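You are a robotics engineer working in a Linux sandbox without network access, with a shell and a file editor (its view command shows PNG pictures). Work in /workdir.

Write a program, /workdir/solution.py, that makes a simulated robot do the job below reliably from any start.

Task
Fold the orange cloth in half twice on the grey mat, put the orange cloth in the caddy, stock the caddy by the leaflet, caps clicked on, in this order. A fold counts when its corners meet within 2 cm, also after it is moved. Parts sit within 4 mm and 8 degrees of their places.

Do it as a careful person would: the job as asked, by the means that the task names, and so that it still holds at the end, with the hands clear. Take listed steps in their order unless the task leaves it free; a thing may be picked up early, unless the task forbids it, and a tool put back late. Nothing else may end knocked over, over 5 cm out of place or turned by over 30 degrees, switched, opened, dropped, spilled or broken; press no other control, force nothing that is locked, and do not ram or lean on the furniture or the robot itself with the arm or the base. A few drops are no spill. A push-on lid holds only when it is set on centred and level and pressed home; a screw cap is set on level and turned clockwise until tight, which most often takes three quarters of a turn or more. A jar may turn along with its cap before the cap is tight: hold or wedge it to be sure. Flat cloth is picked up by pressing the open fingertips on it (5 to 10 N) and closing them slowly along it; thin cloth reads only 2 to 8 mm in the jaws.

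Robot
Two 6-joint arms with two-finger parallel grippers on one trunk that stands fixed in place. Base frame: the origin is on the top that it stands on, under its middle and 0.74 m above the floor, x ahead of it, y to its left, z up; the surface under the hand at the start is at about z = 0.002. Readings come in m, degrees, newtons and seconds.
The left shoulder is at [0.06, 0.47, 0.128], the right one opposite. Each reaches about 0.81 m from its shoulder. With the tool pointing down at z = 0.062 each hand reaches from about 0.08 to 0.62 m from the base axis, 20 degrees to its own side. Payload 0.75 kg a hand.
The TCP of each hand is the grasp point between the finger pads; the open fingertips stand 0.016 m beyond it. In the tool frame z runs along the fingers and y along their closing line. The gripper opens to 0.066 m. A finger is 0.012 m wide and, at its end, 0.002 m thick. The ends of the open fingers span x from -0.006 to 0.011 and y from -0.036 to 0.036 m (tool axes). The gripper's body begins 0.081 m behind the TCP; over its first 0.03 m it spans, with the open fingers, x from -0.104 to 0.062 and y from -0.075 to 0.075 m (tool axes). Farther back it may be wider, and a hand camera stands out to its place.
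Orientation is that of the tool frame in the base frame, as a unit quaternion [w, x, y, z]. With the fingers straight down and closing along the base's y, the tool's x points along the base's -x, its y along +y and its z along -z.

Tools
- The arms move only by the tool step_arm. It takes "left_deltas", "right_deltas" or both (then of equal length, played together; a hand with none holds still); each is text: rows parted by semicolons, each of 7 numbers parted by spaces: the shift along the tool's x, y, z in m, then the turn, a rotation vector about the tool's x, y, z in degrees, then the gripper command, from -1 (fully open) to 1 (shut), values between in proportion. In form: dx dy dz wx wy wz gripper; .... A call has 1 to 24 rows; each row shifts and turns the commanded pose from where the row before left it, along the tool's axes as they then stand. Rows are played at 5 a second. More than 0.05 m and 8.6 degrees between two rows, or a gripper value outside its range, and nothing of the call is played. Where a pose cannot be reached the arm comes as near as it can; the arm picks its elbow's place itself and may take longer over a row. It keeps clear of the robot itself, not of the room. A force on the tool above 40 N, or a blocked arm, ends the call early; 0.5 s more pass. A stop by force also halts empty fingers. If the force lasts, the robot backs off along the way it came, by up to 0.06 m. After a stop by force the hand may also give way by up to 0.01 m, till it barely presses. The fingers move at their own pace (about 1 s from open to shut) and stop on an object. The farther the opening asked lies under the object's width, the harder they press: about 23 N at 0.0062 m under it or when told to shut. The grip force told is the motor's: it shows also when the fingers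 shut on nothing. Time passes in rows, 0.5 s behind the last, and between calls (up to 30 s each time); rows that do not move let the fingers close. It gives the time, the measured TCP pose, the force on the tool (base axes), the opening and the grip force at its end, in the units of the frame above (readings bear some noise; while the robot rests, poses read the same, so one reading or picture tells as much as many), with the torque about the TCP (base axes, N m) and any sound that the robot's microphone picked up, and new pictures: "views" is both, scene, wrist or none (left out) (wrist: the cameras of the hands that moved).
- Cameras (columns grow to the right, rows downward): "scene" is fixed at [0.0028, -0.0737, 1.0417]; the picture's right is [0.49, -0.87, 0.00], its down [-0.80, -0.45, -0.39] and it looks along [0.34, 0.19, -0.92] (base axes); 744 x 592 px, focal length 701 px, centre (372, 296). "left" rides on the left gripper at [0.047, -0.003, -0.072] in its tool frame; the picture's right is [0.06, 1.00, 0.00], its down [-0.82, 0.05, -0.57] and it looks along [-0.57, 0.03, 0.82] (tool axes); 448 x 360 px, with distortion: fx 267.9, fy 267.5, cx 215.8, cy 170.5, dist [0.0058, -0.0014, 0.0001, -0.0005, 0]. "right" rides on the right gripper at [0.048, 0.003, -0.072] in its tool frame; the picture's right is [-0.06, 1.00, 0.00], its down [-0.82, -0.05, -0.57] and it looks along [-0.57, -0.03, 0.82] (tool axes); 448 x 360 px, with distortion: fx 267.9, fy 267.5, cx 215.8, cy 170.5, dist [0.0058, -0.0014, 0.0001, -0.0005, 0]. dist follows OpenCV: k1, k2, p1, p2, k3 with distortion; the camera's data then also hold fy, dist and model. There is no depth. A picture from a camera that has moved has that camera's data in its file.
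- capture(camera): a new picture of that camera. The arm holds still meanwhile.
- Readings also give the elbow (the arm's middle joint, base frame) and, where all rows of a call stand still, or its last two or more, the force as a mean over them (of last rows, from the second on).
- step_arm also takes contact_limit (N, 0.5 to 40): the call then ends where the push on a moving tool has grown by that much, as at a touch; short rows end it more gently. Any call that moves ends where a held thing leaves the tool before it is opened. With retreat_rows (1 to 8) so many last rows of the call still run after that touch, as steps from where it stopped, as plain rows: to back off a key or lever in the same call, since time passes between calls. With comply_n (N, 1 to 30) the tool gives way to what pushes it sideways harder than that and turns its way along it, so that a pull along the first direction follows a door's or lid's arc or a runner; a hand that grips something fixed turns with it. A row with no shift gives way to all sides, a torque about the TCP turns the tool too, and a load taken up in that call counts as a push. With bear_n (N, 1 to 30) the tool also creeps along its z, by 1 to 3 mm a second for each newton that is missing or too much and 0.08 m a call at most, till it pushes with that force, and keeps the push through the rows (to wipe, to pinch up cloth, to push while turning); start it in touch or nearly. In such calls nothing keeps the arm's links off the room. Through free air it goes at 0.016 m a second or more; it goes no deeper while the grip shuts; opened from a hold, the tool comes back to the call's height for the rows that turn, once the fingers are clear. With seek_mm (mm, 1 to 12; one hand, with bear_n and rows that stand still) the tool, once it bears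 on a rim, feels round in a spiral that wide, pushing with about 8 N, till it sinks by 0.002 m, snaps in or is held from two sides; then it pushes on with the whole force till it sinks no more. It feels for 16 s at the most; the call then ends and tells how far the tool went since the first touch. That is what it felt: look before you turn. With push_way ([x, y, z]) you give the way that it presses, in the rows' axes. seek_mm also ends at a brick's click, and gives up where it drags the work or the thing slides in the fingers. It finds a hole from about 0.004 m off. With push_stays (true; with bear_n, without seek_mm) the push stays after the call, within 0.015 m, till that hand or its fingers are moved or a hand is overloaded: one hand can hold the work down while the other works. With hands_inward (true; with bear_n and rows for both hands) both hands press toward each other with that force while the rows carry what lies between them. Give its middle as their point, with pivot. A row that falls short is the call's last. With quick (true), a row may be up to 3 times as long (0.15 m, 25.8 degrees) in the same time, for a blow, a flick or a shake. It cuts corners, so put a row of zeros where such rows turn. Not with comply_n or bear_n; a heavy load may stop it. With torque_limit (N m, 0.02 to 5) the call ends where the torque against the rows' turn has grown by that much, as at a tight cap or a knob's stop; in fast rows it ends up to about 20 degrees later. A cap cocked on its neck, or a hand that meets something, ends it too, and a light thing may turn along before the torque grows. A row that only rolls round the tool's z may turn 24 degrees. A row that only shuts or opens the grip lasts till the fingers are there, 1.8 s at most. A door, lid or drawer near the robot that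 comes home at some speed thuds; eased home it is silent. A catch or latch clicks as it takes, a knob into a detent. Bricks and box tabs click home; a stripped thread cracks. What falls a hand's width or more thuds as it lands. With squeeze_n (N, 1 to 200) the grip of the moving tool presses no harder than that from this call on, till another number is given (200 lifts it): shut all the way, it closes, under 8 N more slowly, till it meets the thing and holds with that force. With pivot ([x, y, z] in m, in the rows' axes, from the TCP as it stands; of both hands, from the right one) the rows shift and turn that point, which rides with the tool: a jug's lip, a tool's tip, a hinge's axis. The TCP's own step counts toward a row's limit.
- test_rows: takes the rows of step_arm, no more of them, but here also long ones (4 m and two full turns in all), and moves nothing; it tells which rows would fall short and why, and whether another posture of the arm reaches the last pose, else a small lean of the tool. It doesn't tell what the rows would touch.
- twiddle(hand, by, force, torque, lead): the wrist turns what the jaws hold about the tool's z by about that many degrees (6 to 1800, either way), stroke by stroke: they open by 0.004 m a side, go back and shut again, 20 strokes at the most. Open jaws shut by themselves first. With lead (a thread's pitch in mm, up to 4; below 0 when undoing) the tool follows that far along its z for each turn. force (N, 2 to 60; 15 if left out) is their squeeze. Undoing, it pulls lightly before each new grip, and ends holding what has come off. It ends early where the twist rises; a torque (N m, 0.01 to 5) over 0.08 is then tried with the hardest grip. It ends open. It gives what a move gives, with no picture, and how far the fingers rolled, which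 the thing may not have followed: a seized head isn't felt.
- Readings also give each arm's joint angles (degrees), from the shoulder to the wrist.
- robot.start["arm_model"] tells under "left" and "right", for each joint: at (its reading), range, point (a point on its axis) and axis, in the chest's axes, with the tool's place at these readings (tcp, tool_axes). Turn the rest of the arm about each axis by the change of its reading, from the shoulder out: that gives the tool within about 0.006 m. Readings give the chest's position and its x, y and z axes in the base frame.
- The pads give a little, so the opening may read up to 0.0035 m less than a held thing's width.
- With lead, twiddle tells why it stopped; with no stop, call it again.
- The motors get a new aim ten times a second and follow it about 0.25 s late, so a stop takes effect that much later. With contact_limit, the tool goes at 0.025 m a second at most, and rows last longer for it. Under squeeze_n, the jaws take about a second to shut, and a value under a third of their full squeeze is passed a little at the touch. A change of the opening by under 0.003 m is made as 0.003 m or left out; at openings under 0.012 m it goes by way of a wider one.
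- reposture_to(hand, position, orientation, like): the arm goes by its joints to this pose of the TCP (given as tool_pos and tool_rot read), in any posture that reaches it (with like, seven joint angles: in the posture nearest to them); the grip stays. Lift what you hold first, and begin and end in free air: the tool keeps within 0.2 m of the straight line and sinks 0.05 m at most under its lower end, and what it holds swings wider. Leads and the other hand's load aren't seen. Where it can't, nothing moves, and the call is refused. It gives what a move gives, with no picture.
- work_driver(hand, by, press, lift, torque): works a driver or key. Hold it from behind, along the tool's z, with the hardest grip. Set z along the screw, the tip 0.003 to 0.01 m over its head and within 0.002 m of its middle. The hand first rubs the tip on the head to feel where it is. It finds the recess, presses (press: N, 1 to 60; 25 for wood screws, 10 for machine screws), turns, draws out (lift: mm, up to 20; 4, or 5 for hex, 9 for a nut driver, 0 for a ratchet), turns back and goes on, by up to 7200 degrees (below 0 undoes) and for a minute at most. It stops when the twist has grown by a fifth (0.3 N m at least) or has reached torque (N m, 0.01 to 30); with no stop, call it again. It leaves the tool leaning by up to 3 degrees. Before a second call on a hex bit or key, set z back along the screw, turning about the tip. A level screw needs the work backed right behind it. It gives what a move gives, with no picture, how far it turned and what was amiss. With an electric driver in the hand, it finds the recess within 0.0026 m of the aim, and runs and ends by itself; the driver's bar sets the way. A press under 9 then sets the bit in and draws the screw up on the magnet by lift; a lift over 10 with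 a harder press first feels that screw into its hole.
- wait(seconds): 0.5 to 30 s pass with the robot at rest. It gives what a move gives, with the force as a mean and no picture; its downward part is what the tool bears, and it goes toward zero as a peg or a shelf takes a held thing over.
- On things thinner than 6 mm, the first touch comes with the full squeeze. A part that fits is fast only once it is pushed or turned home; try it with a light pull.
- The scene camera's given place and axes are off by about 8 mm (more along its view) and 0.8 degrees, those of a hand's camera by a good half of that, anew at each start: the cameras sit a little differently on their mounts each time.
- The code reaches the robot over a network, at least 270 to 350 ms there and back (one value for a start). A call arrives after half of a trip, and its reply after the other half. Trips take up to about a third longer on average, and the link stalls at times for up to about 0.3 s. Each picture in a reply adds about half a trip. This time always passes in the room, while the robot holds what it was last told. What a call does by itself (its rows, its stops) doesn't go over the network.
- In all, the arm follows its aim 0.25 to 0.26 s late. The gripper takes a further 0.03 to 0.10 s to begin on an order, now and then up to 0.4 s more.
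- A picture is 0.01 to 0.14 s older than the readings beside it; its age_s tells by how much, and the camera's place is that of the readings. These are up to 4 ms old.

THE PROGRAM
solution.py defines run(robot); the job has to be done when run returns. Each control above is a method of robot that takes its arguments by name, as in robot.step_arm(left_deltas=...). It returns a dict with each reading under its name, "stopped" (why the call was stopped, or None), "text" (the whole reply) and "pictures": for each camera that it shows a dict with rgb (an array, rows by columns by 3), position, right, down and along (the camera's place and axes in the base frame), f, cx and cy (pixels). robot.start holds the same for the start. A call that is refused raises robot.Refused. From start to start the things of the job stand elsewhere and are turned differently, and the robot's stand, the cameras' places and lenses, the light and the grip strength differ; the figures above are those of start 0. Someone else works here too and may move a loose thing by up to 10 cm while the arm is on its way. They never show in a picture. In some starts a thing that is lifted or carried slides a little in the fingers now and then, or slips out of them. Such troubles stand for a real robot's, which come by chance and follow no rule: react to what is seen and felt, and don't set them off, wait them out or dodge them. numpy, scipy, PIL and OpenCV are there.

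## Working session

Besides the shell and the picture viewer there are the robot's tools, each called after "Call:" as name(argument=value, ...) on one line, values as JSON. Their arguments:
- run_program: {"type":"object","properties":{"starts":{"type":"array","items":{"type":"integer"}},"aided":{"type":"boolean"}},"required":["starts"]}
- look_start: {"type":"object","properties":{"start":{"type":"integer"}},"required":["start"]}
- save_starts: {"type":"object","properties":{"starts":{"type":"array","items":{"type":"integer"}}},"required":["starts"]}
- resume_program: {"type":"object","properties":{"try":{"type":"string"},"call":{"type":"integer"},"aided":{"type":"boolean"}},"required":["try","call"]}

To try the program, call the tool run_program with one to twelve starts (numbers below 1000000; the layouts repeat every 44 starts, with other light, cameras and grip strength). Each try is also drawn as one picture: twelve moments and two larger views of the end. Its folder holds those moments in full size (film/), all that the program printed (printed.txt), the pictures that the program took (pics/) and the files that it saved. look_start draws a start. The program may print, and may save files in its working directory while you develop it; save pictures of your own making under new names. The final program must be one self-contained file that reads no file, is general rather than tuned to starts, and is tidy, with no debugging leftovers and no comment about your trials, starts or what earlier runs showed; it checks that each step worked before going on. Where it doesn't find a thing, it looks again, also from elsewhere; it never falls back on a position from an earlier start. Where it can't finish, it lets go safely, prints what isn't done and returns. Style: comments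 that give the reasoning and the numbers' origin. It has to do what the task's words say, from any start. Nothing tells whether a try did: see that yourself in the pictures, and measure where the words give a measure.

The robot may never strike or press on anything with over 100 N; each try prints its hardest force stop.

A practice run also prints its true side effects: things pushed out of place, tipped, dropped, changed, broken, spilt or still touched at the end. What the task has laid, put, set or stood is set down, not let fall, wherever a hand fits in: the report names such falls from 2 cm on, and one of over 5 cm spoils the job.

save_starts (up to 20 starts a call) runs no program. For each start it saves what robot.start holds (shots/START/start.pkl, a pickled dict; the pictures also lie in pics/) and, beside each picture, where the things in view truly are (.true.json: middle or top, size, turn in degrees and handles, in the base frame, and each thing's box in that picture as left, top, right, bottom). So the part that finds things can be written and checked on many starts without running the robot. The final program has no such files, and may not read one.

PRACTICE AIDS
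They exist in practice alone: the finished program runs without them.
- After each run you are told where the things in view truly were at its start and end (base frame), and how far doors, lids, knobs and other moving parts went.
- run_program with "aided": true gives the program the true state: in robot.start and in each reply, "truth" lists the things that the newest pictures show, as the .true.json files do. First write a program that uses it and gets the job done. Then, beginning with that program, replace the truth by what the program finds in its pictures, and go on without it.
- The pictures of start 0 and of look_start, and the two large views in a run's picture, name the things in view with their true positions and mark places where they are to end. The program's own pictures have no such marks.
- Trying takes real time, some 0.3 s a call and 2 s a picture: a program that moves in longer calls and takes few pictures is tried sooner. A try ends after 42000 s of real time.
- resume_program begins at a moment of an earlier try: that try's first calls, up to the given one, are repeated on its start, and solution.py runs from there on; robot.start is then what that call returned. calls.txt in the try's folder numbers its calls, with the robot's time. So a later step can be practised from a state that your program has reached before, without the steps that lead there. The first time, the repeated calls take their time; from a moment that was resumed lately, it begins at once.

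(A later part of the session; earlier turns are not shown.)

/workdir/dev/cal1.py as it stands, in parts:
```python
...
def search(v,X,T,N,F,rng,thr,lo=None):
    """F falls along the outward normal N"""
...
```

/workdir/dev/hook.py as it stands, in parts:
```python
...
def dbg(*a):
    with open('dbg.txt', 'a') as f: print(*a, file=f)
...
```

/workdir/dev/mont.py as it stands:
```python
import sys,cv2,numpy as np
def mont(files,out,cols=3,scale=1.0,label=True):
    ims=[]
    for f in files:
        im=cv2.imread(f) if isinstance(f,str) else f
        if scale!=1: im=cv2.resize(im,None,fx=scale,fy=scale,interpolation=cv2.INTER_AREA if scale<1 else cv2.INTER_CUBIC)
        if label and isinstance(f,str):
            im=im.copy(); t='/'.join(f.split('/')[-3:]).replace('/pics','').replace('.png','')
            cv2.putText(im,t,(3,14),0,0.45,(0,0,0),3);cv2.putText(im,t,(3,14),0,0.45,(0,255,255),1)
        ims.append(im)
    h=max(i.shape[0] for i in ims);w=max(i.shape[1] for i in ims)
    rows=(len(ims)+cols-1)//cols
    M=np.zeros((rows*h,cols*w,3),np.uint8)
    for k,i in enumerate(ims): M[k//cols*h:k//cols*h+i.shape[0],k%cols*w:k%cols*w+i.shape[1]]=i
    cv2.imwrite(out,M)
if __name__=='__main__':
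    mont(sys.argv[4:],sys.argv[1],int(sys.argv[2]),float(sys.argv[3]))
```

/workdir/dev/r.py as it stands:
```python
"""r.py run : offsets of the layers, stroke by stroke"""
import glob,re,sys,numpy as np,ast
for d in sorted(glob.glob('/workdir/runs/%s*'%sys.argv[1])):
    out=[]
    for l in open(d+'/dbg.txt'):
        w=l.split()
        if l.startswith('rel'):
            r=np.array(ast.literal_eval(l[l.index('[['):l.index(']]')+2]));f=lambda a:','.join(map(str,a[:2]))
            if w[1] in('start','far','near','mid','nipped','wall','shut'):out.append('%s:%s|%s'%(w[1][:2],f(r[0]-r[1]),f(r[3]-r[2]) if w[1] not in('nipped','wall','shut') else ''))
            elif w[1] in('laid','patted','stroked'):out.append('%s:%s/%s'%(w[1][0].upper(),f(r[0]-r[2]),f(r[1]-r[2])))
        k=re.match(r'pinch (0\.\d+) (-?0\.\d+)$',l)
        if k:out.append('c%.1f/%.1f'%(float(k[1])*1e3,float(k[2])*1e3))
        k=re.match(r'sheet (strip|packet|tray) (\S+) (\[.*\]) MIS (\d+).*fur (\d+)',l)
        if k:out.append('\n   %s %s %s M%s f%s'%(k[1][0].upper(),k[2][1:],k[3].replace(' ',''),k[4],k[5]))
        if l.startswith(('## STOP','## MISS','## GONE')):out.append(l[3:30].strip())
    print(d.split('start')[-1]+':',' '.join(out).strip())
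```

Call:
run_program(starts=[28,109,105,94,72,110,111,112,113,114], aided=true)

```text
start 28: the program ran to its end; ended at 374 s after 171 calls; force stops 0; side effects: none; picture: runs/171_start28/film.png
truly, at the start (base frame, m): orange cloth middle [0.42, -0.222, 0.02], its own corners [[0.317, -0.196, 0.006], [0.374, -0.253, 0.003], [0.51, -0.303, 0.005], [0.471, -0.116, 0.014]], 29% lying open; grey mat top [0.375, -0.145, 0.002], turned -90.0 degrees; caddy top [0.446, 0.2, 0.004], turned -90.0 degrees; white spray bottle middle [0.082, 0.113, 0.048], turned -115.0 degrees; red air blower middle [0.221, 0.18, 0.059], turned 69.0 degrees; yellow swab tube middle [0.444, 0.399, 0.039], turned 101.0 degrees; green putty pot middle [0.145, 0.134, 0.022], turned 16.0 degrees; blue bottle cap middle [0.386, 0.37, 0.015], turned -39.0 degrees; black tube cap middle [0.158, 0.359, 0.009], turned -80.0 degrees; green pot lid middle [0.115, 0.269, 0.008], turned 134.0 degrees; teal cleaning caddy middle [0.415, 0.2, 0.017], turned -90.0 degrees; leaflet middle [0.644, 0.285, 0.133], turned -90.0 degrees
truly, at the end (base frame, m): orange cloth middle [0.42, -0.222, 0.02], its own corners [[0.317, -0.196, 0.006], [0.374, -0.253, 0.003], [0.51, -0.303, 0.005], [0.471, -0.116, 0.014]], 29% lying open; grey mat top [0.375, -0.145, 0.002], turned -90.0 degrees; caddy top [0.446, 0.2, 0.004], turned -90.0 degrees; white spray bottle middle [0.32, 0.27, 0.052], turned -116.0 degrees; red air blower middle [0.32, 0.218, 0.063], turned 78.0 degrees; yellow swab tube middle [0.322, 0.17, 0.043], turned -156.0 degrees; green putty pot middle [0.322, 0.13, 0.026], turned 30.0 degrees; blue bottle cap middle [0.32, 0.27, 0.091], turned -100.0 degrees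; black tube cap middle [0.322, 0.17, 0.081], turned -112.0 degrees; green pot lid middle [0.322, 0.13, 0.048], turned 126.0 degrees; teal cleaning caddy middle [0.415, 0.2, 0.017], turned -90.0 degrees; red data lead middle [0.233, -0.453, 0.002]; yellow data lead middle [0.33, -0.453, 0.002]; red data plug middle [0.257, -0.545, 0.004], turned 90.0 degrees; yellow data plug middle [0.306, -0.545, 0.004], turned 90.0 degrees; yellow data plug middle [0.354, -0.545, 0.004], turned 90.0 degrees

start 109: the program ran to its end; ended at 385 s after 185 calls; force stops 0; side effects: none; picture: runs/171_start109/film.png
truly, at the start (base frame, m): orange cloth middle [0.415, -0.088, 0.021], its own corners [[0.305, -0.079, 0.007], [0.384, -0.112, 0.003], [0.509, -0.155, 0.006], [0.432, 0.033, 0.004]], 32% lying open; grey mat top [0.375, -0.145, 0.002], turned -90.0 degrees; caddy top [0.446, 0.2, 0.004], turned -90.0 degrees; white spray bottle middle [0.042, 0.115, 0.048], turned -133.0 degrees; red air blower middle [0.095, 0.044, 0.059], turned -104.0 degrees; yellow swab tube middle [0.243, 0.449, 0.039], turned -31.0 degrees; green putty pot middle [0.156, 0.165, 0.022], turned -165.0 degrees; blue bottle cap middle [0.49, 0.343, 0.015], turned 59.0 degrees; black tube cap middle [0.365, 0.344, 0.009], turned 130.0 degrees; green pot lid middle [0.246, 0.211, 0.008], turned -58.0 degrees; teal cleaning caddy middle [0.415, 0.2, 0.017], turned -90.0 degrees; leaflet middle [0.644, 0.285, 0.133], turned -90.0 degrees
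truly, at the end (base frame, m): orange cloth middle [0.415, -0.088, 0.021], its own corners [[0.305, -0.079, 0.007], [0.384, -0.112, 0.003], [0.509, -0.155, 0.006], [0.432, 0.033, 0.004]], 32% lying open; grey mat top [0.375, -0.145, 0.002], turned -90.0 degrees; white spray bottle middle [0.32, 0.271, 0.052], turned 133.0 degrees; red air blower middle [0.32, 0.22, 0.063], turned -141.0 degrees; yellow swab tube middle [0.322, 0.17, 0.043], turned 66.0 degrees; green putty pot middle [0.322, 0.128, 0.026], turned -156.0 degrees; black tube cap middle [0.322, 0.17, 0.081], turned -40.0 degrees; green pot lid middle [0.322, 0.128, 0.048], turned 23.0 degrees; teal cleaning caddy middle [0.415, 0.2, 0.017], turned -90.0 degrees; red data lead middle [0.233, -0.453, 0.002]; yellow data lead middle [0.33, -0.453, 0.002]; red data plug middle [0.257, -0.545, 0.004], turned 90.0 degrees; yellow data plug middle [0.306, -0.545, 0.004], turned 90.0 degrees; red data plug middle [0.209, -0.545, 0.004], turned 90.0 degrees; yellow data plug middle [0.354, -0.545, 0.004], turned 90.0 degrees; blue data lead middle [0.427, -0.453, 0.002]

start 105: the program ran to its end; ended at 527 s after 208 calls; force stops 0; side effects: none; picture: runs/171_start105/film.png
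truly, at the start (base frame, m): orange cloth middle [0.431, -0.144, 0.02], its own corners [[0.322, -0.104, 0.007], [0.384, -0.17, 0.003], [0.5, -0.24, 0.006], [0.483, -0.031, 0.004]], 35% lying open; grey mat top [0.375, -0.095, 0.002], turned -90.0 degrees; caddy top [0.446, 0.25, 0.004], turned -90.0 degrees; white spray bottle middle [0.24, 0.187, 0.048], turned -80.0 degrees; red air blower middle [0.48, 0.435, 0.059], turned -172.0 degrees; yellow swab tube middle [0.109, 0.022, 0.039], turned 126.0 degrees; green putty pot middle [0.256, 0.382, 0.022], turned 5.0 degrees; blue bottle cap middle [0.481, 0.493, 0.015], turned -103.0 degrees; black tube cap middle [0.356, 0.419, 0.009], turned -126.0 degrees; green pot lid middle [0.165, 0.356, 0.008], turned -104.0 degrees; teal cleaning caddy middle [0.415, 0.25, 0.017], turned -90.0 degrees; leaflet middle [0.644, 0.335, 0.133], turned -90.0 degrees
truly, at the end (base frame, m): orange cloth middle [0.45, 0.267, 0.009], its own corners [[0.396, 0.191, 0.016], [0.406, 0.187, 0.013], [0.394, 0.193, 0.005], [0.396, 0.195, 0.01]], 26% lying open; grey mat top [0.375, -0.095, 0.002], turned -90.0 degrees; caddy top [0.446, 0.25, 0.004], turned -90.0 degrees; white spray bottle middle [0.24, 0.187, 0.048], turned -80.0 degrees; red air blower middle [0.48, 0.435, 0.059], turned -172.0 degrees; yellow swab tube middle [0.109, 0.022, 0.039], turned 126.0 degrees; green putty pot middle [0.256, 0.382, 0.022], turned 5.0 degrees; blue bottle cap middle [0.481, 0.493, 0.015], turned -103.0 degrees; black tube cap middle [0.356, 0.419, 0.009], turned -126.0 degrees; green pot lid middle [0.165, 0.356, 0.008], turned -104.0 degrees; teal cleaning caddy middle [0.415, 0.25, 0.017], turned -90.0 degrees; leaflet middle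 [0.644, 0.335, 0.133], turned -90.0 degrees; red data plug middle [0.257, -0.495, 0.004], turned 90.0 degrees; yellow data plug middle [0.306, -0.495, 0.004], turned 90.0 degrees; red data lead middle [0.233, -0.403, 0.002]; yellow data lead middle [0.33, -0.403, 0.002]

start 94: the program ran to its end; ended at 784 s after 283 calls; force stops 0; side effects: none; picture: runs/171_start94/film.png
truly, at the start (base frame, m): orange cloth middle [0.42, -0.181, 0.022], its own corners [[0.317, -0.162, 0.005], [0.371, -0.217, 0.003], [0.516, -0.264, 0.003], [0.473, -0.078, 0.012]], 29% lying open; grey mat top [0.375, -0.145, 0.002], turned -90.0 degrees; caddy top [0.446, 0.2, 0.004], turned -90.0 degrees; white spray bottle middle [0.336, 0.458, 0.048], turned -20.0 degrees; yellow swab tube middle [0.244, 0.17, 0.039], turned -6.0 degrees; green putty pot middle [0.26, 0.397, 0.022], turned -80.0 degrees; blue bottle cap middle [0.395, 0.348, 0.015], turned -147.0 degrees; black tube cap middle [0.32, 0.375, 0.009], turned 156.0 degrees; green pot lid middle [0.157, 0.254, 0.008], turned 107.0 degrees; teal cleaning caddy middle [0.415, 0.2, 0.017], turned -90.0 degrees; leaflet middle [0.644, 0.285, 0.133], turned -90.0 degrees
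truly, at the end (base frame, m): orange cloth middle [0.453, 0.213, 0.01], its own corners [[0.403, 0.136, 0.016], [0.403, 0.137, 0.014], [0.405, 0.136, 0.011], [0.407, 0.138, 0.016]], 25% lying open; caddy top [0.446, 0.2, 0.004], turned -90.0 degrees; white spray bottle middle [0.336, 0.458, 0.048], turned -20.0 degrees; red air blower middle [0.099, 0.003, 0.059], turned 16.0 degrees; yellow swab tube middle [0.244, 0.17, 0.039], turned -6.0 degrees; green putty pot middle [0.26, 0.397, 0.022], turned -80.0 degrees; blue bottle cap middle [0.395, 0.348, 0.015], turned -147.0 degrees; black tube cap middle [0.32, 0.375, 0.009], turned 156.0 degrees; green pot lid middle [0.157, 0.254, 0.008], turned 107.0 degrees; leaflet middle [0.644, 0.285, 0.133], turned -90.0 degrees; teal cleaning caddy middle [0.415, 0.2, 0.017], turned -90.0 degrees; yellow data lead middle [0.33, -0.453, 0.002]; red data lead middle [0.233, -0.453, 0.002]; yellow data plug middle [0.306, -0.545, 0.004], turned 90.0 degrees; red data plug middle [0.257, -0.545, 0.004], turned 90.0 degrees; yellow data plug middle [0.354, -0.545, 0.004], turned 90.0 degrees

start 72: the program ran to its end; ended at 472 s after 175 calls; force stops 0; side effects: none; picture: runs/171_start72/film.png
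truly, at the start (base frame, m): orange cloth middle [0.42, -0.222, 0.02], its own corners [[0.317, -0.196, 0.006], [0.374, -0.253, 0.003], [0.51, -0.303, 0.005], [0.471, -0.116, 0.014]], 29% lying open; grey mat top [0.375, -0.145, 0.002], turned -90.0 degrees; caddy top [0.446, 0.2, 0.004], turned -90.0 degrees; white spray bottle middle [0.082, 0.113, 0.048], turned -115.0 degrees; red air blower middle [0.221, 0.18, 0.059], turned 69.0 degrees; yellow swab tube middle [0.444, 0.399, 0.039], turned 101.0 degrees; green putty pot middle [0.145, 0.134, 0.022], turned 16.0 degrees; blue bottle cap middle [0.386, 0.37, 0.015], turned -39.0 degrees; black tube cap middle [0.158, 0.359, 0.009], turned -80.0 degrees; green pot lid middle [0.115, 0.269, 0.008], turned 134.0 degrees; teal cleaning caddy middle [0.415, 0.2, 0.017], turned -90.0 degrees; leaflet middle [0.644, 0.285, 0.133], turned -90.0 degrees
truly, at the end (base frame, m): orange cloth middle [0.443, 0.212, 0.008], its own corners [[0.388, 0.139, 0.006], [0.384, 0.137, 0.012], [0.388, 0.137, 0.013], [0.389, 0.136, 0.005]], 26% lying open; grey mat top [0.375, -0.145, 0.002], turned -90.0 degrees; caddy top [0.446, 0.2, 0.004], turned -90.0 degrees; white spray bottle middle [0.082, 0.113, 0.048], turned -115.0 degrees; red air blower middle [0.221, 0.18, 0.059], turned 69.0 degrees; yellow swab tube middle [0.444, 0.399, 0.039], turned 101.0 degrees; green putty pot middle [0.145, 0.134, 0.022], turned 16.0 degrees; blue bottle cap middle [0.386, 0.37, 0.015], turned -39.0 degrees; black tube cap middle [0.158, 0.359, 0.009], turned -80.0 degrees; green pot lid middle [0.115, 0.269, 0.008], turned 134.0 degrees; leaflet middle [0.644, 0.285, 0.133], turned -90.0 degrees; teal cleaning caddy middle [0.415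, 0.2, 0.017], turned -90.0 degrees; red data lead middle [0.233, -0.453, 0.002]; yellow data lead middle [0.33, -0.453, 0.002]; red data plug middle [0.257, -0.545, 0.004], turned 90.0 degrees; yellow data plug middle [0.306, -0.545, 0.004], turned 90.0 degrees

start 110: the program ran to its end; ended at 443 s after 161 calls; force stops 0; side effects: none; picture: runs/171_start110/film.png
truly, at the start (base frame, m): orange cloth middle [0.4, -0.085, 0.019], its own corners [[0.295, -0.094, 0.004], [0.365, -0.125, 0.003], [0.479, -0.175, 0.006], [0.427, 0.052, 0.003]], 40% lying open; grey mat top [0.375, -0.045, 0.002], turned -90.0 degrees; caddy top [0.446, 0.3, 0.004], turned -90.0 degrees; white spray bottle middle [0.238, 0.288, 0.048], turned 30.0 degrees; red air blower middle [0.23, 0.567, 0.059], turned 24.0 degrees; yellow swab tube middle [0.096, 0.287, 0.039], turned 71.0 degrees; green putty pot middle [0.085, 0.108, 0.022], turned 5.0 degrees; blue bottle cap middle [0.385, 0.491, 0.015], turned -77.0 degrees; black tube cap middle [0.31, 0.539, 0.009], turned 39.0 degrees; green pot lid middle [0.49, 0.49, 0.008], turned 139.0 degrees; blue data plug middle [0.403, -0.445, 0.004], turned 90.0 degrees; yellow data plug middle [0.354, -0.445, 0.004], turned 90.0 degrees; blue data plug middle [0.451, -0.445, 0.004], turned 90.0 degrees; blue data lead middle [0.427, -0.353, 0.002]; yellow data lead middle [0.33, -0.353, 0.002]; red data lead middle [0.233, -0.353, 0.002]
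truly, at the end (base frame, m): orange cloth middle [0.273, -0.045, 0.007], its own corners [[0.196, -0.083, 0.003], [0.216, -0.115, 0.004], [0.21, -0.124, 0.005], [0.206, -0.107, 0.003]], 27% lying open; grey mat top [0.375, -0.045, 0.002], turned -90.0 degrees; caddy top [0.446, 0.3, 0.004], turned -90.0 degrees; white spray bottle middle [0.238, 0.288, 0.048], turned 30.0 degrees; red air blower middle [0.23, 0.567, 0.059], turned 24.0 degrees; yellow swab tube middle [0.096, 0.287, 0.039], turned 71.0 degrees; green putty pot middle [0.085, 0.108, 0.022], turned 5.0 degrees; blue bottle cap middle [0.385, 0.491, 0.015], turned -77.0 degrees; black tube cap middle [0.31, 0.539, 0.009], turned 39.0 degrees; green pot lid middle [0.49, 0.49, 0.008], turned 139.0 degrees; teal cleaning caddy middle [0.415, 0.3, 0.017], turned -90.0 degrees; yellow data lead middle [0.33, -0.353, 0.002]; red data lead middle [0.233, -0.353, 0.002]; blue data lead middle [0.427, -0.353, 0.002]; leaflet middle [0.644, 0.385, 0.133], turned -90.0 degrees; yellow data plug middle [0.306, -0.445, 0.004], turned 90.0 degrees
<run_path>.Trouble: the cloth does not lie as it should

start 111: the program ran to its end; ended at 478 s after 187 calls; force stops 0; side effects: none; picture: runs/171_start111/film.png
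truly, at the start (base frame, m): orange cloth middle [0.387, -0.221, 0.021], its own corners [[0.296, -0.166, 0.003], [0.341, -0.241, 0.003], [0.479, -0.316, 0.005], [0.442, -0.118, 0.004]], 33% lying open; caddy top [0.446, 0.15, 0.004], turned -90.0 degrees; white spray bottle middle [0.235, 0.143, 0.048], turned 94.0 degrees; red air blower middle [0.121, 0.349, 0.059], turned -39.0 degrees; yellow swab tube middle [0.249, 0.086, 0.039], turned -57.0 degrees; green putty pot middle [0.14, -0.036, 0.022], turned -171.0 degrees; blue bottle cap middle [0.495, 0.307, 0.015], turned 98.0 degrees; black tube cap middle [0.242, 0.312, 0.009], turned -45.0 degrees; green pot lid middle [0.156, 0.124, 0.008], turned -100.0 degrees; teal cleaning caddy middle [0.415, 0.15, 0.017], turned -90.0 degrees; blue data lead middle [0.427, -0.503, 0.002]; yellow data lead middle [0.33, -0.503, 0.002]; blue data plug middle [0.403, -0.595, 0.004], turned 90.0 degrees; yellow data plug middle [0.354, -0.595, 0.004], turned 90.0 degrees; blue data plug middle [0.451, -0.595, 0.004], turned 90.0 degrees; leaflet middle [0.644, 0.235, 0.133], turned -90.0 degrees
truly, at the end (base frame, m): orange cloth middle [0.444, 0.161, 0.008], its own corners [[0.391, 0.083, 0.007], [0.392, 0.084, 0.014], [0.398, 0.085, 0.014], [0.391, 0.083, 0.005]], 26% lying open; grey mat top [0.375, -0.195, 0.002], turned -90.0 degrees; caddy top [0.446, 0.15, 0.004], turned -90.0 degrees; white spray bottle middle [0.235, 0.143, 0.048], turned 94.0 degrees; red air blower middle [0.121, 0.349, 0.059], turned -39.0 degrees; yellow swab tube middle [0.249, 0.086, 0.039], turned -57.0 degrees; green putty pot middle [0.14, -0.036, 0.022], turned -171.0 degrees; blue bottle cap middle [0.495, 0.307, 0.015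], turned 98.0 degrees; black tube cap middle [0.242, 0.312, 0.009], turned -45.0 degrees; green pot lid middle [0.156, 0.124, 0.008], turned -100.0 degrees; leaflet middle [0.644, 0.235, 0.133], turned -90.0 degrees; teal cleaning caddy middle [0.415, 0.15, 0.017], turned -90.0 degrees; yellow data lead middle [0.33, -0.503, 0.002]; red data lead middle [0.233, -0.503, 0.002]; yellow data plug middle [0.306, -0.595, 0.004], turned 90.0 degrees; blue data lead middle [0.427, -0.503, 0.002]

start 112: the program ran to its end; ended at 413 s after 152 calls; force stops 0; side effects: none; picture: runs/171_start112/film.png
truly, at the start (base frame, m): orange cloth middle [0.419, -0.105, 0.02], its own corners [[0.315, -0.06, 0.003], [0.377, -0.124, 0.003], [0.514, -0.199, 0.006], [0.451, 0.004, 0.004]], 34% lying open; grey mat top [0.375, -0.145, 0.002], turned -90.0 degrees; caddy top [0.446, 0.2, 0.004], turned -90.0 degrees; white spray bottle middle [0.101, 0.123, 0.048], turned 175.0 degrees; red air blower middle [0.4, 0.496, 0.059], turned 74.0 degrees; yellow swab tube middle [0.196, 0.188, 0.039], turned -151.0 degrees; green putty pot middle [0.068, 0.228, 0.022], turned 15.0 degrees; blue bottle cap middle [0.461, 0.356, 0.015], turned -6.0 degrees; black tube cap middle [0.322, 0.469, 0.009], turned -165.0 degrees; green pot lid middle [0.169, 0.343, 0.008], turned 179.0 degrees; teal cleaning caddy middle [0.415, 0.2, 0.017], turned -90.0 degrees; leaflet middle [0.644, 0.285, 0.133], turned -90.0 degrees
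truly, at the end (base frame, m): orange cloth middle [0.267, -0.041, 0.008], its own corners [[0.201, -0.114, 0.004], [0.208, -0.114, 0.006], [0.204, -0.093, 0.003], [0.198, -0.092, 0.004]], 27% lying open; grey mat top [0.375, -0.145, 0.002], turned -90.0 degrees; caddy top [0.446, 0.2, 0.004], turned -90.0 degrees; white spray bottle middle [0.101, 0.123, 0.048], turned 175.0 degrees; red air blower middle [0.4, 0.496, 0.059], turned 74.0 degrees; yellow swab tube middle [0.196, 0.188, 0.039], turned -151.0 degrees; green putty pot middle [0.068, 0.228, 0.022], turned 15.0 degrees; blue bottle cap middle [0.461, 0.356, 0.015], turned -6.0 degrees; black tube cap middle [0.322, 0.469, 0.009], turned -165.0 degrees; green pot lid middle [0.169, 0.343, 0.008], turned 179.0 degrees; teal cleaning caddy middle [0.415, 0.2, 0.017], turned -90.0 degrees; leaflet middle [0.644, 0.285, 0.133], turned -90.0 degrees; yellow data lead middle [0.33, -0.453, 0.002]; red data lead middle [0.233, -0.453, 0.002]; blue data lead middle [0.427, -0.453, 0.002]
<run_path>.Trouble: the cloth does not lie as it should

start 113: the program ran to its end; ended at 607 s after 224 calls; force stops 0; side effects: none; picture: runs/171_start113/film.png
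truly, at the start (base frame, m): orange cloth middle [0.418, -0.052, 0.017], its own corners [[0.307, -0.046, 0.003], [0.373, -0.082, 0.003], [0.486, -0.145, 0.004], [0.466, 0.082, 0.005]], 41% lying open; grey mat top [0.375, -0.045, 0.002], turned -90.0 degrees; caddy top [0.446, 0.3, 0.004], turned -90.0 degrees; white spray bottle middle [0.458, 0.503, 0.048], turned 125.0 degrees; red air blower middle [0.074, 0.16, 0.059], turned -31.0 degrees; yellow swab tube middle [0.352, 0.542, 0.039], turned 156.0 degrees; green putty pot middle [0.241, 0.322, 0.022], turned -38.0 degrees; blue bottle cap middle [0.445, 0.437, 0.015], turned -36.0 degrees; black tube cap middle [0.378, 0.453, 0.009], turned -106.0 degrees; green pot lid middle [0.241, 0.423, 0.008], turned -31.0 degrees; teal cleaning caddy middle [0.415, 0.3, 0.017], turned -90.0 degrees; leaflet middle [0.644, 0.385, 0.133], turned -90.0 degrees; yellow data lead middle [0.33, -0.353, 0.002]; red data lead middle [0.233, -0.353, 0.002]; blue data lead middle [0.427, -0.353, 0.002]
truly, at the end (base frame, m): orange cloth middle [0.451, 0.31, 0.008], its own corners [[0.4, 0.232, 0.012], [0.401, 0.232, 0.014], [0.407, 0.23, 0.017], [0.417, 0.255, 0.007]], 26% lying open; grey mat top [0.375, -0.045, 0.002], turned -90.0 degrees; caddy top [0.446, 0.3, 0.004], turned -90.0 degrees; white spray bottle middle [0.458, 0.503, 0.048], turned 125.0 degrees; red air blower middle [0.074, 0.16, 0.059], turned -31.0 degrees; yellow swab tube middle [0.352, 0.542, 0.039], turned 156.0 degrees; green putty pot middle [0.241, 0.322, 0.022], turned -38.0 degrees; blue bottle cap middle [0.445, 0.437, 0.015], turned -36.0 degrees; black tube cap middle [0.378, 0.453, 0.009], turned -106.0 degrees; green pot lid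 middle [0.241, 0.423, 0.008], turned -31.0 degrees; teal cleaning caddy middle [0.415, 0.3, 0.017], turned -90.0 degrees; leaflet middle [0.644, 0.385, 0.133], turned -90.0 degrees; red data plug middle [0.257, -0.445, 0.004], turned 90.0 degrees; yellow data plug middle [0.306, -0.445, 0.004], turned 90.0 degrees; red data plug middle [0.209, -0.445, 0.004], turned 90.0 degrees; yellow data plug middle [0.354, -0.445, 0.004], turned 90.0 degrees

start 114: the program ran to its end; ended at 472 s after 170 calls; force stops 0; side effects: none; picture: runs/171_start114/film.png
truly, at the start (base frame, m): orange cloth middle [0.41, -0.164, 0.02], its own corners [[0.296, -0.158, 0.006], [0.368, -0.199, 0.003], [0.502, -0.229, 0.005], [0.457, -0.038, 0.004]], 33% lying open; caddy top [0.446, 0.2, 0.004], turned -90.0 degrees; white spray bottle middle [0.21, 0.31, 0.048], turned -156.0 degrees; red air blower middle [0.145, 0.14, 0.059], turned -133.0 degrees; yellow swab tube middle [0.031, 0.17, 0.039], turned 147.0 degrees; green putty pot middle [0.238, 0.153, 0.022], turned 71.0 degrees; blue bottle cap middle [0.507, 0.447, 0.015], turned -132.0 degrees; black tube cap middle [0.127, 0.273, 0.009], turned 101.0 degrees; green pot lid middle [0.244, 0.389, 0.008], turned 141.0 degrees; blue data lead middle [0.427, -0.453, 0.002]; blue data plug middle [0.403, -0.545, 0.004], turned 90.0 degrees; yellow data lead middle [0.33, -0.453, 0.002]; yellow data plug middle [0.354, -0.545, 0.004], turned 90.0 degrees; blue data plug middle [0.451, -0.545, 0.004], turned 90.0 degrees; yellow data plug middle [0.306, -0.545, 0.004], turned 90.0 degrees; red data plug middle [0.257, -0.545, 0.004], turned 90.0 degrees
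truly, at the end (base frame, m): orange cloth middle [0.445, 0.219, 0.008], its own corners [[0.387, 0.146, 0.009], [0.397, 0.144, 0.011], [0.385, 0.146, 0.005], [0.388, 0.147, 0.008]], 26% lying open; grey mat top [0.375, -0.145, 0.002], turned -90.0 degrees; caddy top [0.446, 0.2, 0.004], turned -90.0 degrees; white spray bottle middle [0.21, 0.31, 0.048], turned -156.0 degrees; red air blower middle [0.145, 0.14, 0.059], turned -133.0 degrees; yellow swab tube middle [0.031, 0.17, 0.039], turned 147.0 degrees; green putty pot middle [0.238, 0.153, 0.022], turned 71.0 degrees; blue bottle cap middle [0.507, 0.447, 0.015], turned -132.0 degrees; black tube cap middle [0.127, 0.273, 0.009], turned 101.0 degrees; green pot lid middle [0.244, 0.389, 0.008], turned 141.0 degrees; leaflet middle [0.645, 0.281, 0.133], turned -90.0 degrees; teal cleaning caddy middle [0.415, 0.2, 0.017], turned -90.0 degrees; yellow data lead middle [0.33, -0.453, 0.002]; red data lead middle [0.233, -0.453, 0.002]; yellow data plug middle [0.306, -0.545, 0.004], turned 90.0 degrees; red data plug middle [0.257, -0.545, 0.004], turned 90.0 degrees
```

```bash
cd /workdir; python dev/r.py 171; grep -h "^top\|RESULT" runs/171_start28/dbg.txt runs/171_start109/dbg.txt | cut -c1-60; grep "^crease" runs/171*/dbg.txt | cut -c10-
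```

```text
105: S .534 [140,283,147,285][2,3,1,1] M10 f0 st:10,3|-1,6 ni:7,3| wa:14,-4| c2.6/2.9 sh:4,1| L:2,11/9,22 P:2,9/10,23 S:3,4/10,11 S:3,3/11,9 S:3,2/11,9 S:3,2/11,9 
   P .272 [154,138,139,146][11,3,4,1] M15 f0 
   T .264 [150,143,138,137][4,8,2,3] M15 f0
109: 
110: S .536 [147,297,139,280][4,17,5,2] M28 f10 st:-1,-28|-23,-14 ni:-3,-26| wa:-8,-19| c2.2/2.2 sh:1,-9| L:7,17/12,8 P:7,15/18,8 S:7,12/18,5 S:8,11/17,5 
   P .287 [166,137,143,148][19,1,3,2] M43 f0
111: S .536 [144,283,146,284][0,4,5,3] M4 f0 st:3,-2|4,0 ni:4,-1| wa:3,-3| c2.1/2.3 sh:1,0| L:3,3/7,12 P:3,2/7,12 S:3,1/6,6 S:3,0/6,4 S:3,0/6,4 S:3,0/5,2 
   P .272 [143,141,147,144][2,2,4,5] M10 f0 
   T .261 [142,143,142,138][2,4,4,4] M11 f0
112: S .534 [142,282,144,287][2,3,1,2] M14 f0 st:11,9|-2,4 ni:4,14| wa:11,5| c2.4/2.2 sh:6,7| L:18,16/20,29 P:19,17/21,29 S:21,-1/20,6 
   P .288 [168,144,145,149][28,4,6,3] M24 f0
113: S .536 [139,286,150,283][0,4,7,2] M20 f0 st:10,-6|18,-10 ni:8,-4| wa:9,-7| c2.2/2.5 sh:1,0| L:18,-1/23,4 P:19,-9/25,-2 S:18,-21/22,-17 S:18,-22/22,-19 
   P .269 [141,147,145,139][1,5,5,2] M30 f0 
   T .261 [143,139,142,140][2,5,2,4] M29 f0
114: S .520 [144,289,134,284][1,4,9,5] M12 f220 st:-6,6|-1,10 ni:-6,6| wa:-2,3| c2.3/3.0 sh:2,-1| L:2,11/5,21 P:3,12/7,21 S:3,6/5,10 S:2,4/6,8 
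   P .262 [148,140,140,137][6,4,4,1] M11 f4 
   T .265 [147,145,138,139][3,6,4,5] M13 f0
28: 
72: S .538 [142,284,149,282][4,4,7,1] M12 f0 st:11,2|3,-2 ni:9,4| wa:11,2| c2.2/2.5 sh:6,4| L:8,12/9,17 P:8,12/11,19 S:8,3/9,6 S:8,0/9,3 S:8,-3/10,0 
   P .273 [148,142,142,146][6,1,6,2] M11 f0 
   T .266 [140,146,142,143][3,2,5,4] M8 f0
94: GONE GONE 
   S .528 [141,284,146,281][3,12,7,0] M12 f0 st:10,4|4,3 ni:9,4| wa:16,4| c2.3/2.4 sh:8,5| L:5,5/3,14 P:6,5/5,13 S:6,3/2,4 S:6,2/1,1 S:4,2/0,1 S:4,1/0,1 
   P .257 [139,135,144,140][2,1,5,1] M5 f73 
   T .251 [141,141,138,137][2,2,4,14] M5 f0
## RESULT bottle [-0.8 -1.   0. ] 0 caddy [0.415, 0.2] -90.0
top 12 [ 0.1 -1.5  1.2] 12.9 0
top 19 [-0.9 -1.3  0.3] 15.8 1
## RESULT blue cap [ 0.3 -1.   0. ] 0 caddy [0.415, 0.2] -90
## RESULT blower [ 0.3 -1.   0. ] 0 caddy [0.415, 0.2] -90.0
## RESULT tube [0.2 0.  0. ] 0 caddy [0.415, 0.199] -90.0
top 12 [ 0.  -1.  -0.6] 16.8 2
## RESULT black cap [ 1.2  1.  -0. ] 0 caddy [0.415, 0.199] 
## RESULT pot [-0.7  0.   0. ] 0 caddy [0.415, 0.2] -90.0
top 12 [ 0.2 -0.7  0.4] 16.4 2
top 19 [-0.3 -0.2 -0.6] 21.1 3
## RESULT lid [-0.7  1.   0. ] 0 caddy [0.415, 0.2] -90.0
## RESULT bottle [ 0.3 -2.   0. ] 0 caddy [0.415, 0.2] -90.0
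top 12 [ 0.2 -0.6  1.9] 15.5 0
top 19 [-0.4  0.   0.8] 23.1 1
## RESULT blue cap [-0.8 -1.   0. ] 0 caddy [0.415, 0.2] -90
## RESULT blower [-0.7 -2.   0. ] 0 caddy [0.415, 0.2] -90.0
## RESULT tube [2.2 1.  0. ] 0 caddy [0.415, 0.2] -90.0
top 12 [ 0.4 -0.2  1.3] 15.6 1
top 19 [ 0.7 -0.3  0.3] 21.3 2
## RESULT black cap [ 1.2  1.  -0. ] 0 caddy [0.415, 0.2] -9
## RESULT pot [-0.7 -1.   0. ] 0 caddy [0.415, 0.2] -90.0
## RESULT lid [1.3 1.  0. ] 0 caddy [0.415, 0.2] -90.0
start105/dbg.txt:crease [-4.5, -4.5, -4.0, -4.0, -4.0]
start110/dbg.txt:crease [0.5, 0.5, 1.0, 1.0, 1.5]
start111/dbg.txt:crease [-3.5, -3.5, -3.0, -3.0, -2.5]
start112/dbg.txt:crease [-6.5, -6.0, -6.5, -6.5, -6.5]
start113/dbg.txt:crease [-4.0, -4.5, -5.0, -5.0, -5.5]
start114/dbg.txt:crease [0.5, 2.0, 3.0, 2.0, 2.0]
start72/dbg.txt:crease [-3.0, -2.5, -3.5, -3.5, -4.0]
start94/dbg.txt:crease [-2.0, -2.5, -2.5, -2.5, -2.5]
```

```bash
cd /workdir; for s in 112 113 110; do echo $s; grep -h "^rel\|^pinch edges\|^theta" runs/171_start$s/dbg.txt | tail -n 18 | grep -v "rel down\|rel nipped\|rel wall" | cut -c1-110; done; cat dev/sv.py; python dev/sv.py '171*11[023]' S_strip,T_down,T_low,T_one,T_edges,S_packet 8 .33
```

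```text
112
theta [-6, 25, -10] 11/-34 4/-34 -3/-33 -7/-33 -8/-33 -7/-25 R 39/-3
theta [-6, 20, -15] 11/-34 4/-34 -3/-33 -7/-33 -8/-33 -7/-25 R 39/-3
rel start [[3, 144, 9], [-8, 135, 9], [8, -135, 3], [6, -131, 6]]
theta [-4, 25, -10] 12/-33 5/-34 -2/-33 -6/-33 -7/-33 -6/-25 R 39/-3
rel shut [[15, 132, 21], [9, 125, 13], [5, -133, 3], [5, -125, 6]]
rel low [[9, -117, 28], [16, -108, 18], [5, -133, 3], [4, -125, 6]]
rel laid [[23, -117, 7], [25, -104, 5], [5, -133, 3], [5, -126, 5]]
rel patted [[24, -116, 7], [26, -104, 6], [5, -133, 3], [5, -126, 5]]
pinch edges 20.2 24.0
rel stroked [[26, -134, 4], [25, -127, 6], [5, -133, 3], [4, -139, 4]]
pinch edges 1.8 1.8
113
theta [-6, 20, -15] 11/-34 4/-34 -3/-33 -7/-33 -8/-33 -8/-33 R 39/-3
theta [-6, 25, -15] 11/-34 4/-34 -3/-33 -7/-33 -8/-33 -8/-33 R 39/-3
rel start [[16, 128, 13], [6, 134, 3], [-6, -134, 11], [12, -144, 11]]
theta [-4, 20, -15] 12/-34 5/-34 -2/-33 -6/-33 -7/-33 -7/-33 R 39/-3
rel shut [[23, 115, 19], [22, 115, 12], [-7, -133, 10], [11, -145, 11]]
rel low [[12, -121, 23], [17, -119, 22], [-7, -132, 10], [11, -144, 12]]
rel laid [[12, -133, 10], [17, -128, 11], [-6, -132, 7], [11, -146, 10]]
rel patted [[11, -134, 8], [17, -127, 9], [-8, -125, 5], [11, -146, 8]]
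pinch edges 9.3 23.5
rel stroked [[11, -147, 8], [15, -143, 10], [-7, -126, 5], [11, -150, 4]]
pinch edges 2.5 8.5
rel stroked [[11, -147, 6], [15, -144, 9], [-7, -125, 5], [11, -150, 3]]
pinch edges 0.5 6.0
110
theta [-6, 20, -15] 11/-34 4/-34 -3/-33 -7/-33 -8/-33 -8/-33 R 39/-3
theta [-6, 25, -15] 11/-34 4/-34 -3/-33 -7/-33 -8/-33 -8/-33 R 39/-3
rel start [[-5, 111, 4], [-4, 139, 7], [4, -139, 5], [-19, -153, 3]]
theta [-3, 20, -15] 13/-33 6/-34 -1/-33 -5/-33 -6/-33 -6/-33 R 39/-2
rel shut [[-5, 106, 11], [-6, 115, 21], [3, -139, 5], [-19, -151, 3]]
rel low [[-1, -116, 15], [-5, -123, 22], [4, -139, 5], [-19, -152, 3]]
rel laid [[11, -123, 6], [16, -132, 7], [4, -140, 3], [-18, -152, 3]]
rel patted [[11, -125, 5], [22, -132, 5], [4, -140, 3], [-18, -152, 3]]
pinch edges 3.8 8.5
rel stroked [[11, -128, 4], [22, -135, 6], [4, -140, 3], [-19, -152, 3]]
pinch edges 2.2 6.0
rel stroked [[12, -129, 4], [21, -135, 5], [4, -140, 3], [-19, -152, 3]]
pinch edges 1.9 6.0
"""sv.py 'runglob,runglob' pattern cols scale : montage of saved debug images"""
import sys,glob;sys.path.insert(0,'/workdir/dev')
from mont import mont
fs=[f for r in sys.argv[1].split(',') for d in sorted(glob.glob('/workdir/runs/'+r)) for f in sorted(set(g for p in sys.argv[2].split(',') for g in glob.glob(d+'/dbg/*'+p+'*.jpg')))]
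mont(fs,'/workdir/dev/v/a.png',int(sys.argv[3]),float(sys.argv[4]),False);print(len(fs))
23
```

View /workdir/dev/v/a.png

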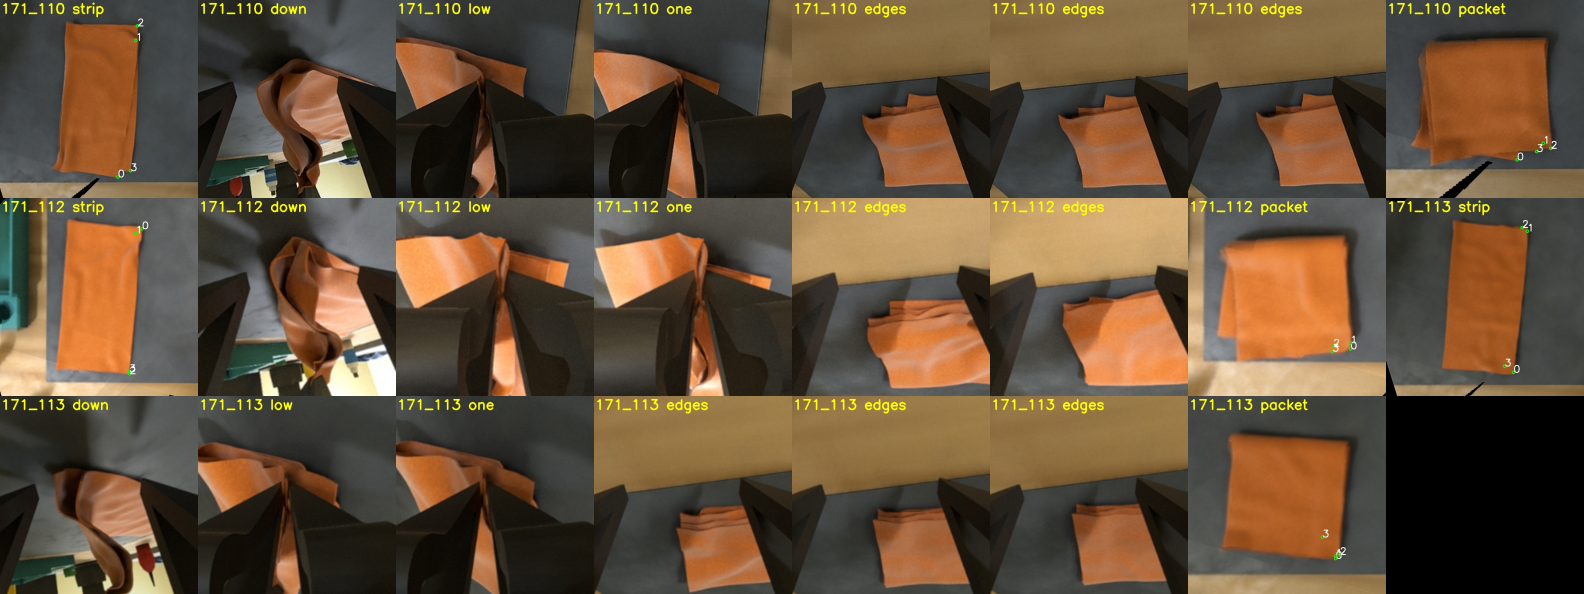

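```bash
cd /workdir; cat > dev/t35.py <<'EOF'
"""lateral place of the flap's corner, low and laid; heights of near corners"""
import glob,sys,ast,numpy as np,re
for d in sorted(sum((glob.glob('runs/%s*'%a) for a in sys.argv[1:]),[])):
    R={}
    try:T=open(d+'/dbg.txt').read().split('\n')
    except Exception:continue
    for m in T:
        if m.startswith('rel'):
            if m.split()[1]=='start':R={}
            R[m.split()[1]]=np.array(ast.literal_eval(m[m.index('[['):m.index(']]')+2]))
        if m.startswith('sheet packet') and 'laid' in R:
            s,lo,la=R['start'],R['low'],R['laid'];e=R.get('stroked',R.get('patted',la));o=s[2:,0].max()
            print(d[5:].replace('start','').ljust(8),'near',(s[3]-s[2])[:2],'z',s[2:,2],'far',(s[0]-s[1])[:2],'low',lo[:2,0]-o,'laid',la[:2,0]-o,'end',(e[:,:2]-e[2,:2]).tolist(),re.search(r'MIS (\d+)',m)[1]);R={}
EOF
python dev/t35.py 16[4-9] 17 | tr -s ' '
```

```text
164_28 near [14 12] z [12 11] far [-9 9] low [-4 -9] laid [-4 -2] end [[7, 7], [8, 9], [0, 0], [11, 22]] 24
165_27 near [-5 3] z [11 13] far [-17 -2] low [-70 -3] laid [-69 -5] end [[-60, 123], [-1, 3], [0, 0], [1, 18]] 138
166_31 near [-1 -3] z [3 5] far [ -1 -12] low [-8 -1] laid [-7 4] end [[-6, 4], [5, -1], [0, 0], [0, -4]] 13
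169_58 near [-3 3] z [ 8 15] far [-4 -3] low [ 1 15] laid [-1 21] end [[-8, -22], [20, 1], [0, 0], [-7, -5]] 36
169_64 near [-2 2] z [3 9] far [-5 3] low [-12 13] laid [-8 15] end [[-9, 4], [14, 8], [0, 0], [-3, 0]] 23
169_72 near [-5 1] z [3 8] far [-3 -4] low [-12 7] laid [-14 11] end [[-15, -13], [14, 6], [0, 0], [-7, 0]] 34
169_73 near [-1 1] z [3 8] far [ 1 -1] low [13 9] laid [8 8] end [[9, 5], [10, 9], [0, 0], [-1, 0]] 15
169_94 near [-1 -1] z [ 3 12] far [ 0 -1] low [2 1] laid [1 2] end [[2, -1], [3, 0], [0, 0], [-1, -2]] 9
170_105 near [-3 3] z [3 5] far [12 3] low [1 1] laid [-2 -7] end [[-2, 46], [-7, 65], [0, 0], [-2, 2]] 69
170_108 near [-12 -11] z [4 5] far [ 9 -11] low [-11 -10] laid [-10 -9] end [[-9, -10], [-8, -11], [0, 0], [-11, -9]] 16
170_27 near [-15 -15] z [3 3] far [ 14 -17] low [-3 1] laid [-1 1] end [[-3, -6], [0, -13], [0, 0], [-14, -17]] 22
170_31 near [-3 -5] z [8 8] far [11 -6] low [-4 -3] laid [ -5 -11] end [[-4, -6], [-8, -5], [0, 0], [-2, -5]] 10
170_58 near [ 2 -18] z [19 20] far [ 9 -9] low [ 4 -2] laid [ 2 -4] end [[-5, -20], [-10, -21], [0, 0], [-3, -25]] 26
170_64 near [-17 -1] z [11 13] far [ 6 -17] low [-4 0] laid [-4 3] end [[-3, -14], [2, -18], [0, 0], [-19, -6]] 23
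170_70 near [-24 -19] z [6 3] far [ 6 -25] low [-22 -6] laid [-38 -22] end [[-36, -24], [-20, -37], [0, 0], [-23, -15]] 43
170_94 near [-22 -10] z [10 10] far [14 -5] low [ 3 -13] laid [-11 -10] end [[0, -5], [-8, 55], [0, 0], [-25, -11]] 68
171_105 near [-1 6] z [3 9] far [10 3] low [-1 1] laid [2 9] end [[3, 2], [11, 9], [0, 0], [-1, 3]] 15
171_110 near [-23 -14] z [5 3] far [ -1 -28] low [-5 -9] laid [ 7 12] end [[8, 11], [17, 5], [0, 0], [-23, -12]] 43
171_111 near [4 0] z [3 3] far [ 3 -2] low [-2 0] laid [-1 3] end [[3, 0], [5, 2], [0, 0], [4, -1]] 10
171_112 near [-2 4] z [3 6] far [11 9] low [1 8] laid [15 17] end [[21, -1], [20, 6], [0, 0], [-1, -6]] 24
171_113 near [ 18 -10] z [11 11] far [10 -6] low [0 5] laid [0 5] end [[18, -22], [22, -19], [0, 0], [18, -25]] 30
171_114 near [-1 10] z [ 3 10] far [-6 6] low [-1 3] laid [1 4] end [[2, 4], [6, 8], [0, 0], [-1, 4]] 11
171_72 near [ 3 -2] z [3 8] far [11 2] low [2 1] laid [4 5] end [[8, -3], [10, 0], [0, 0], [2, 1]] 11
171_94 near [4 3] z [16 23] far [10 4] low [7 7] laid [8 6] end [[4, 1], [0, 1], [0, 0], [0, 0]] 5
```

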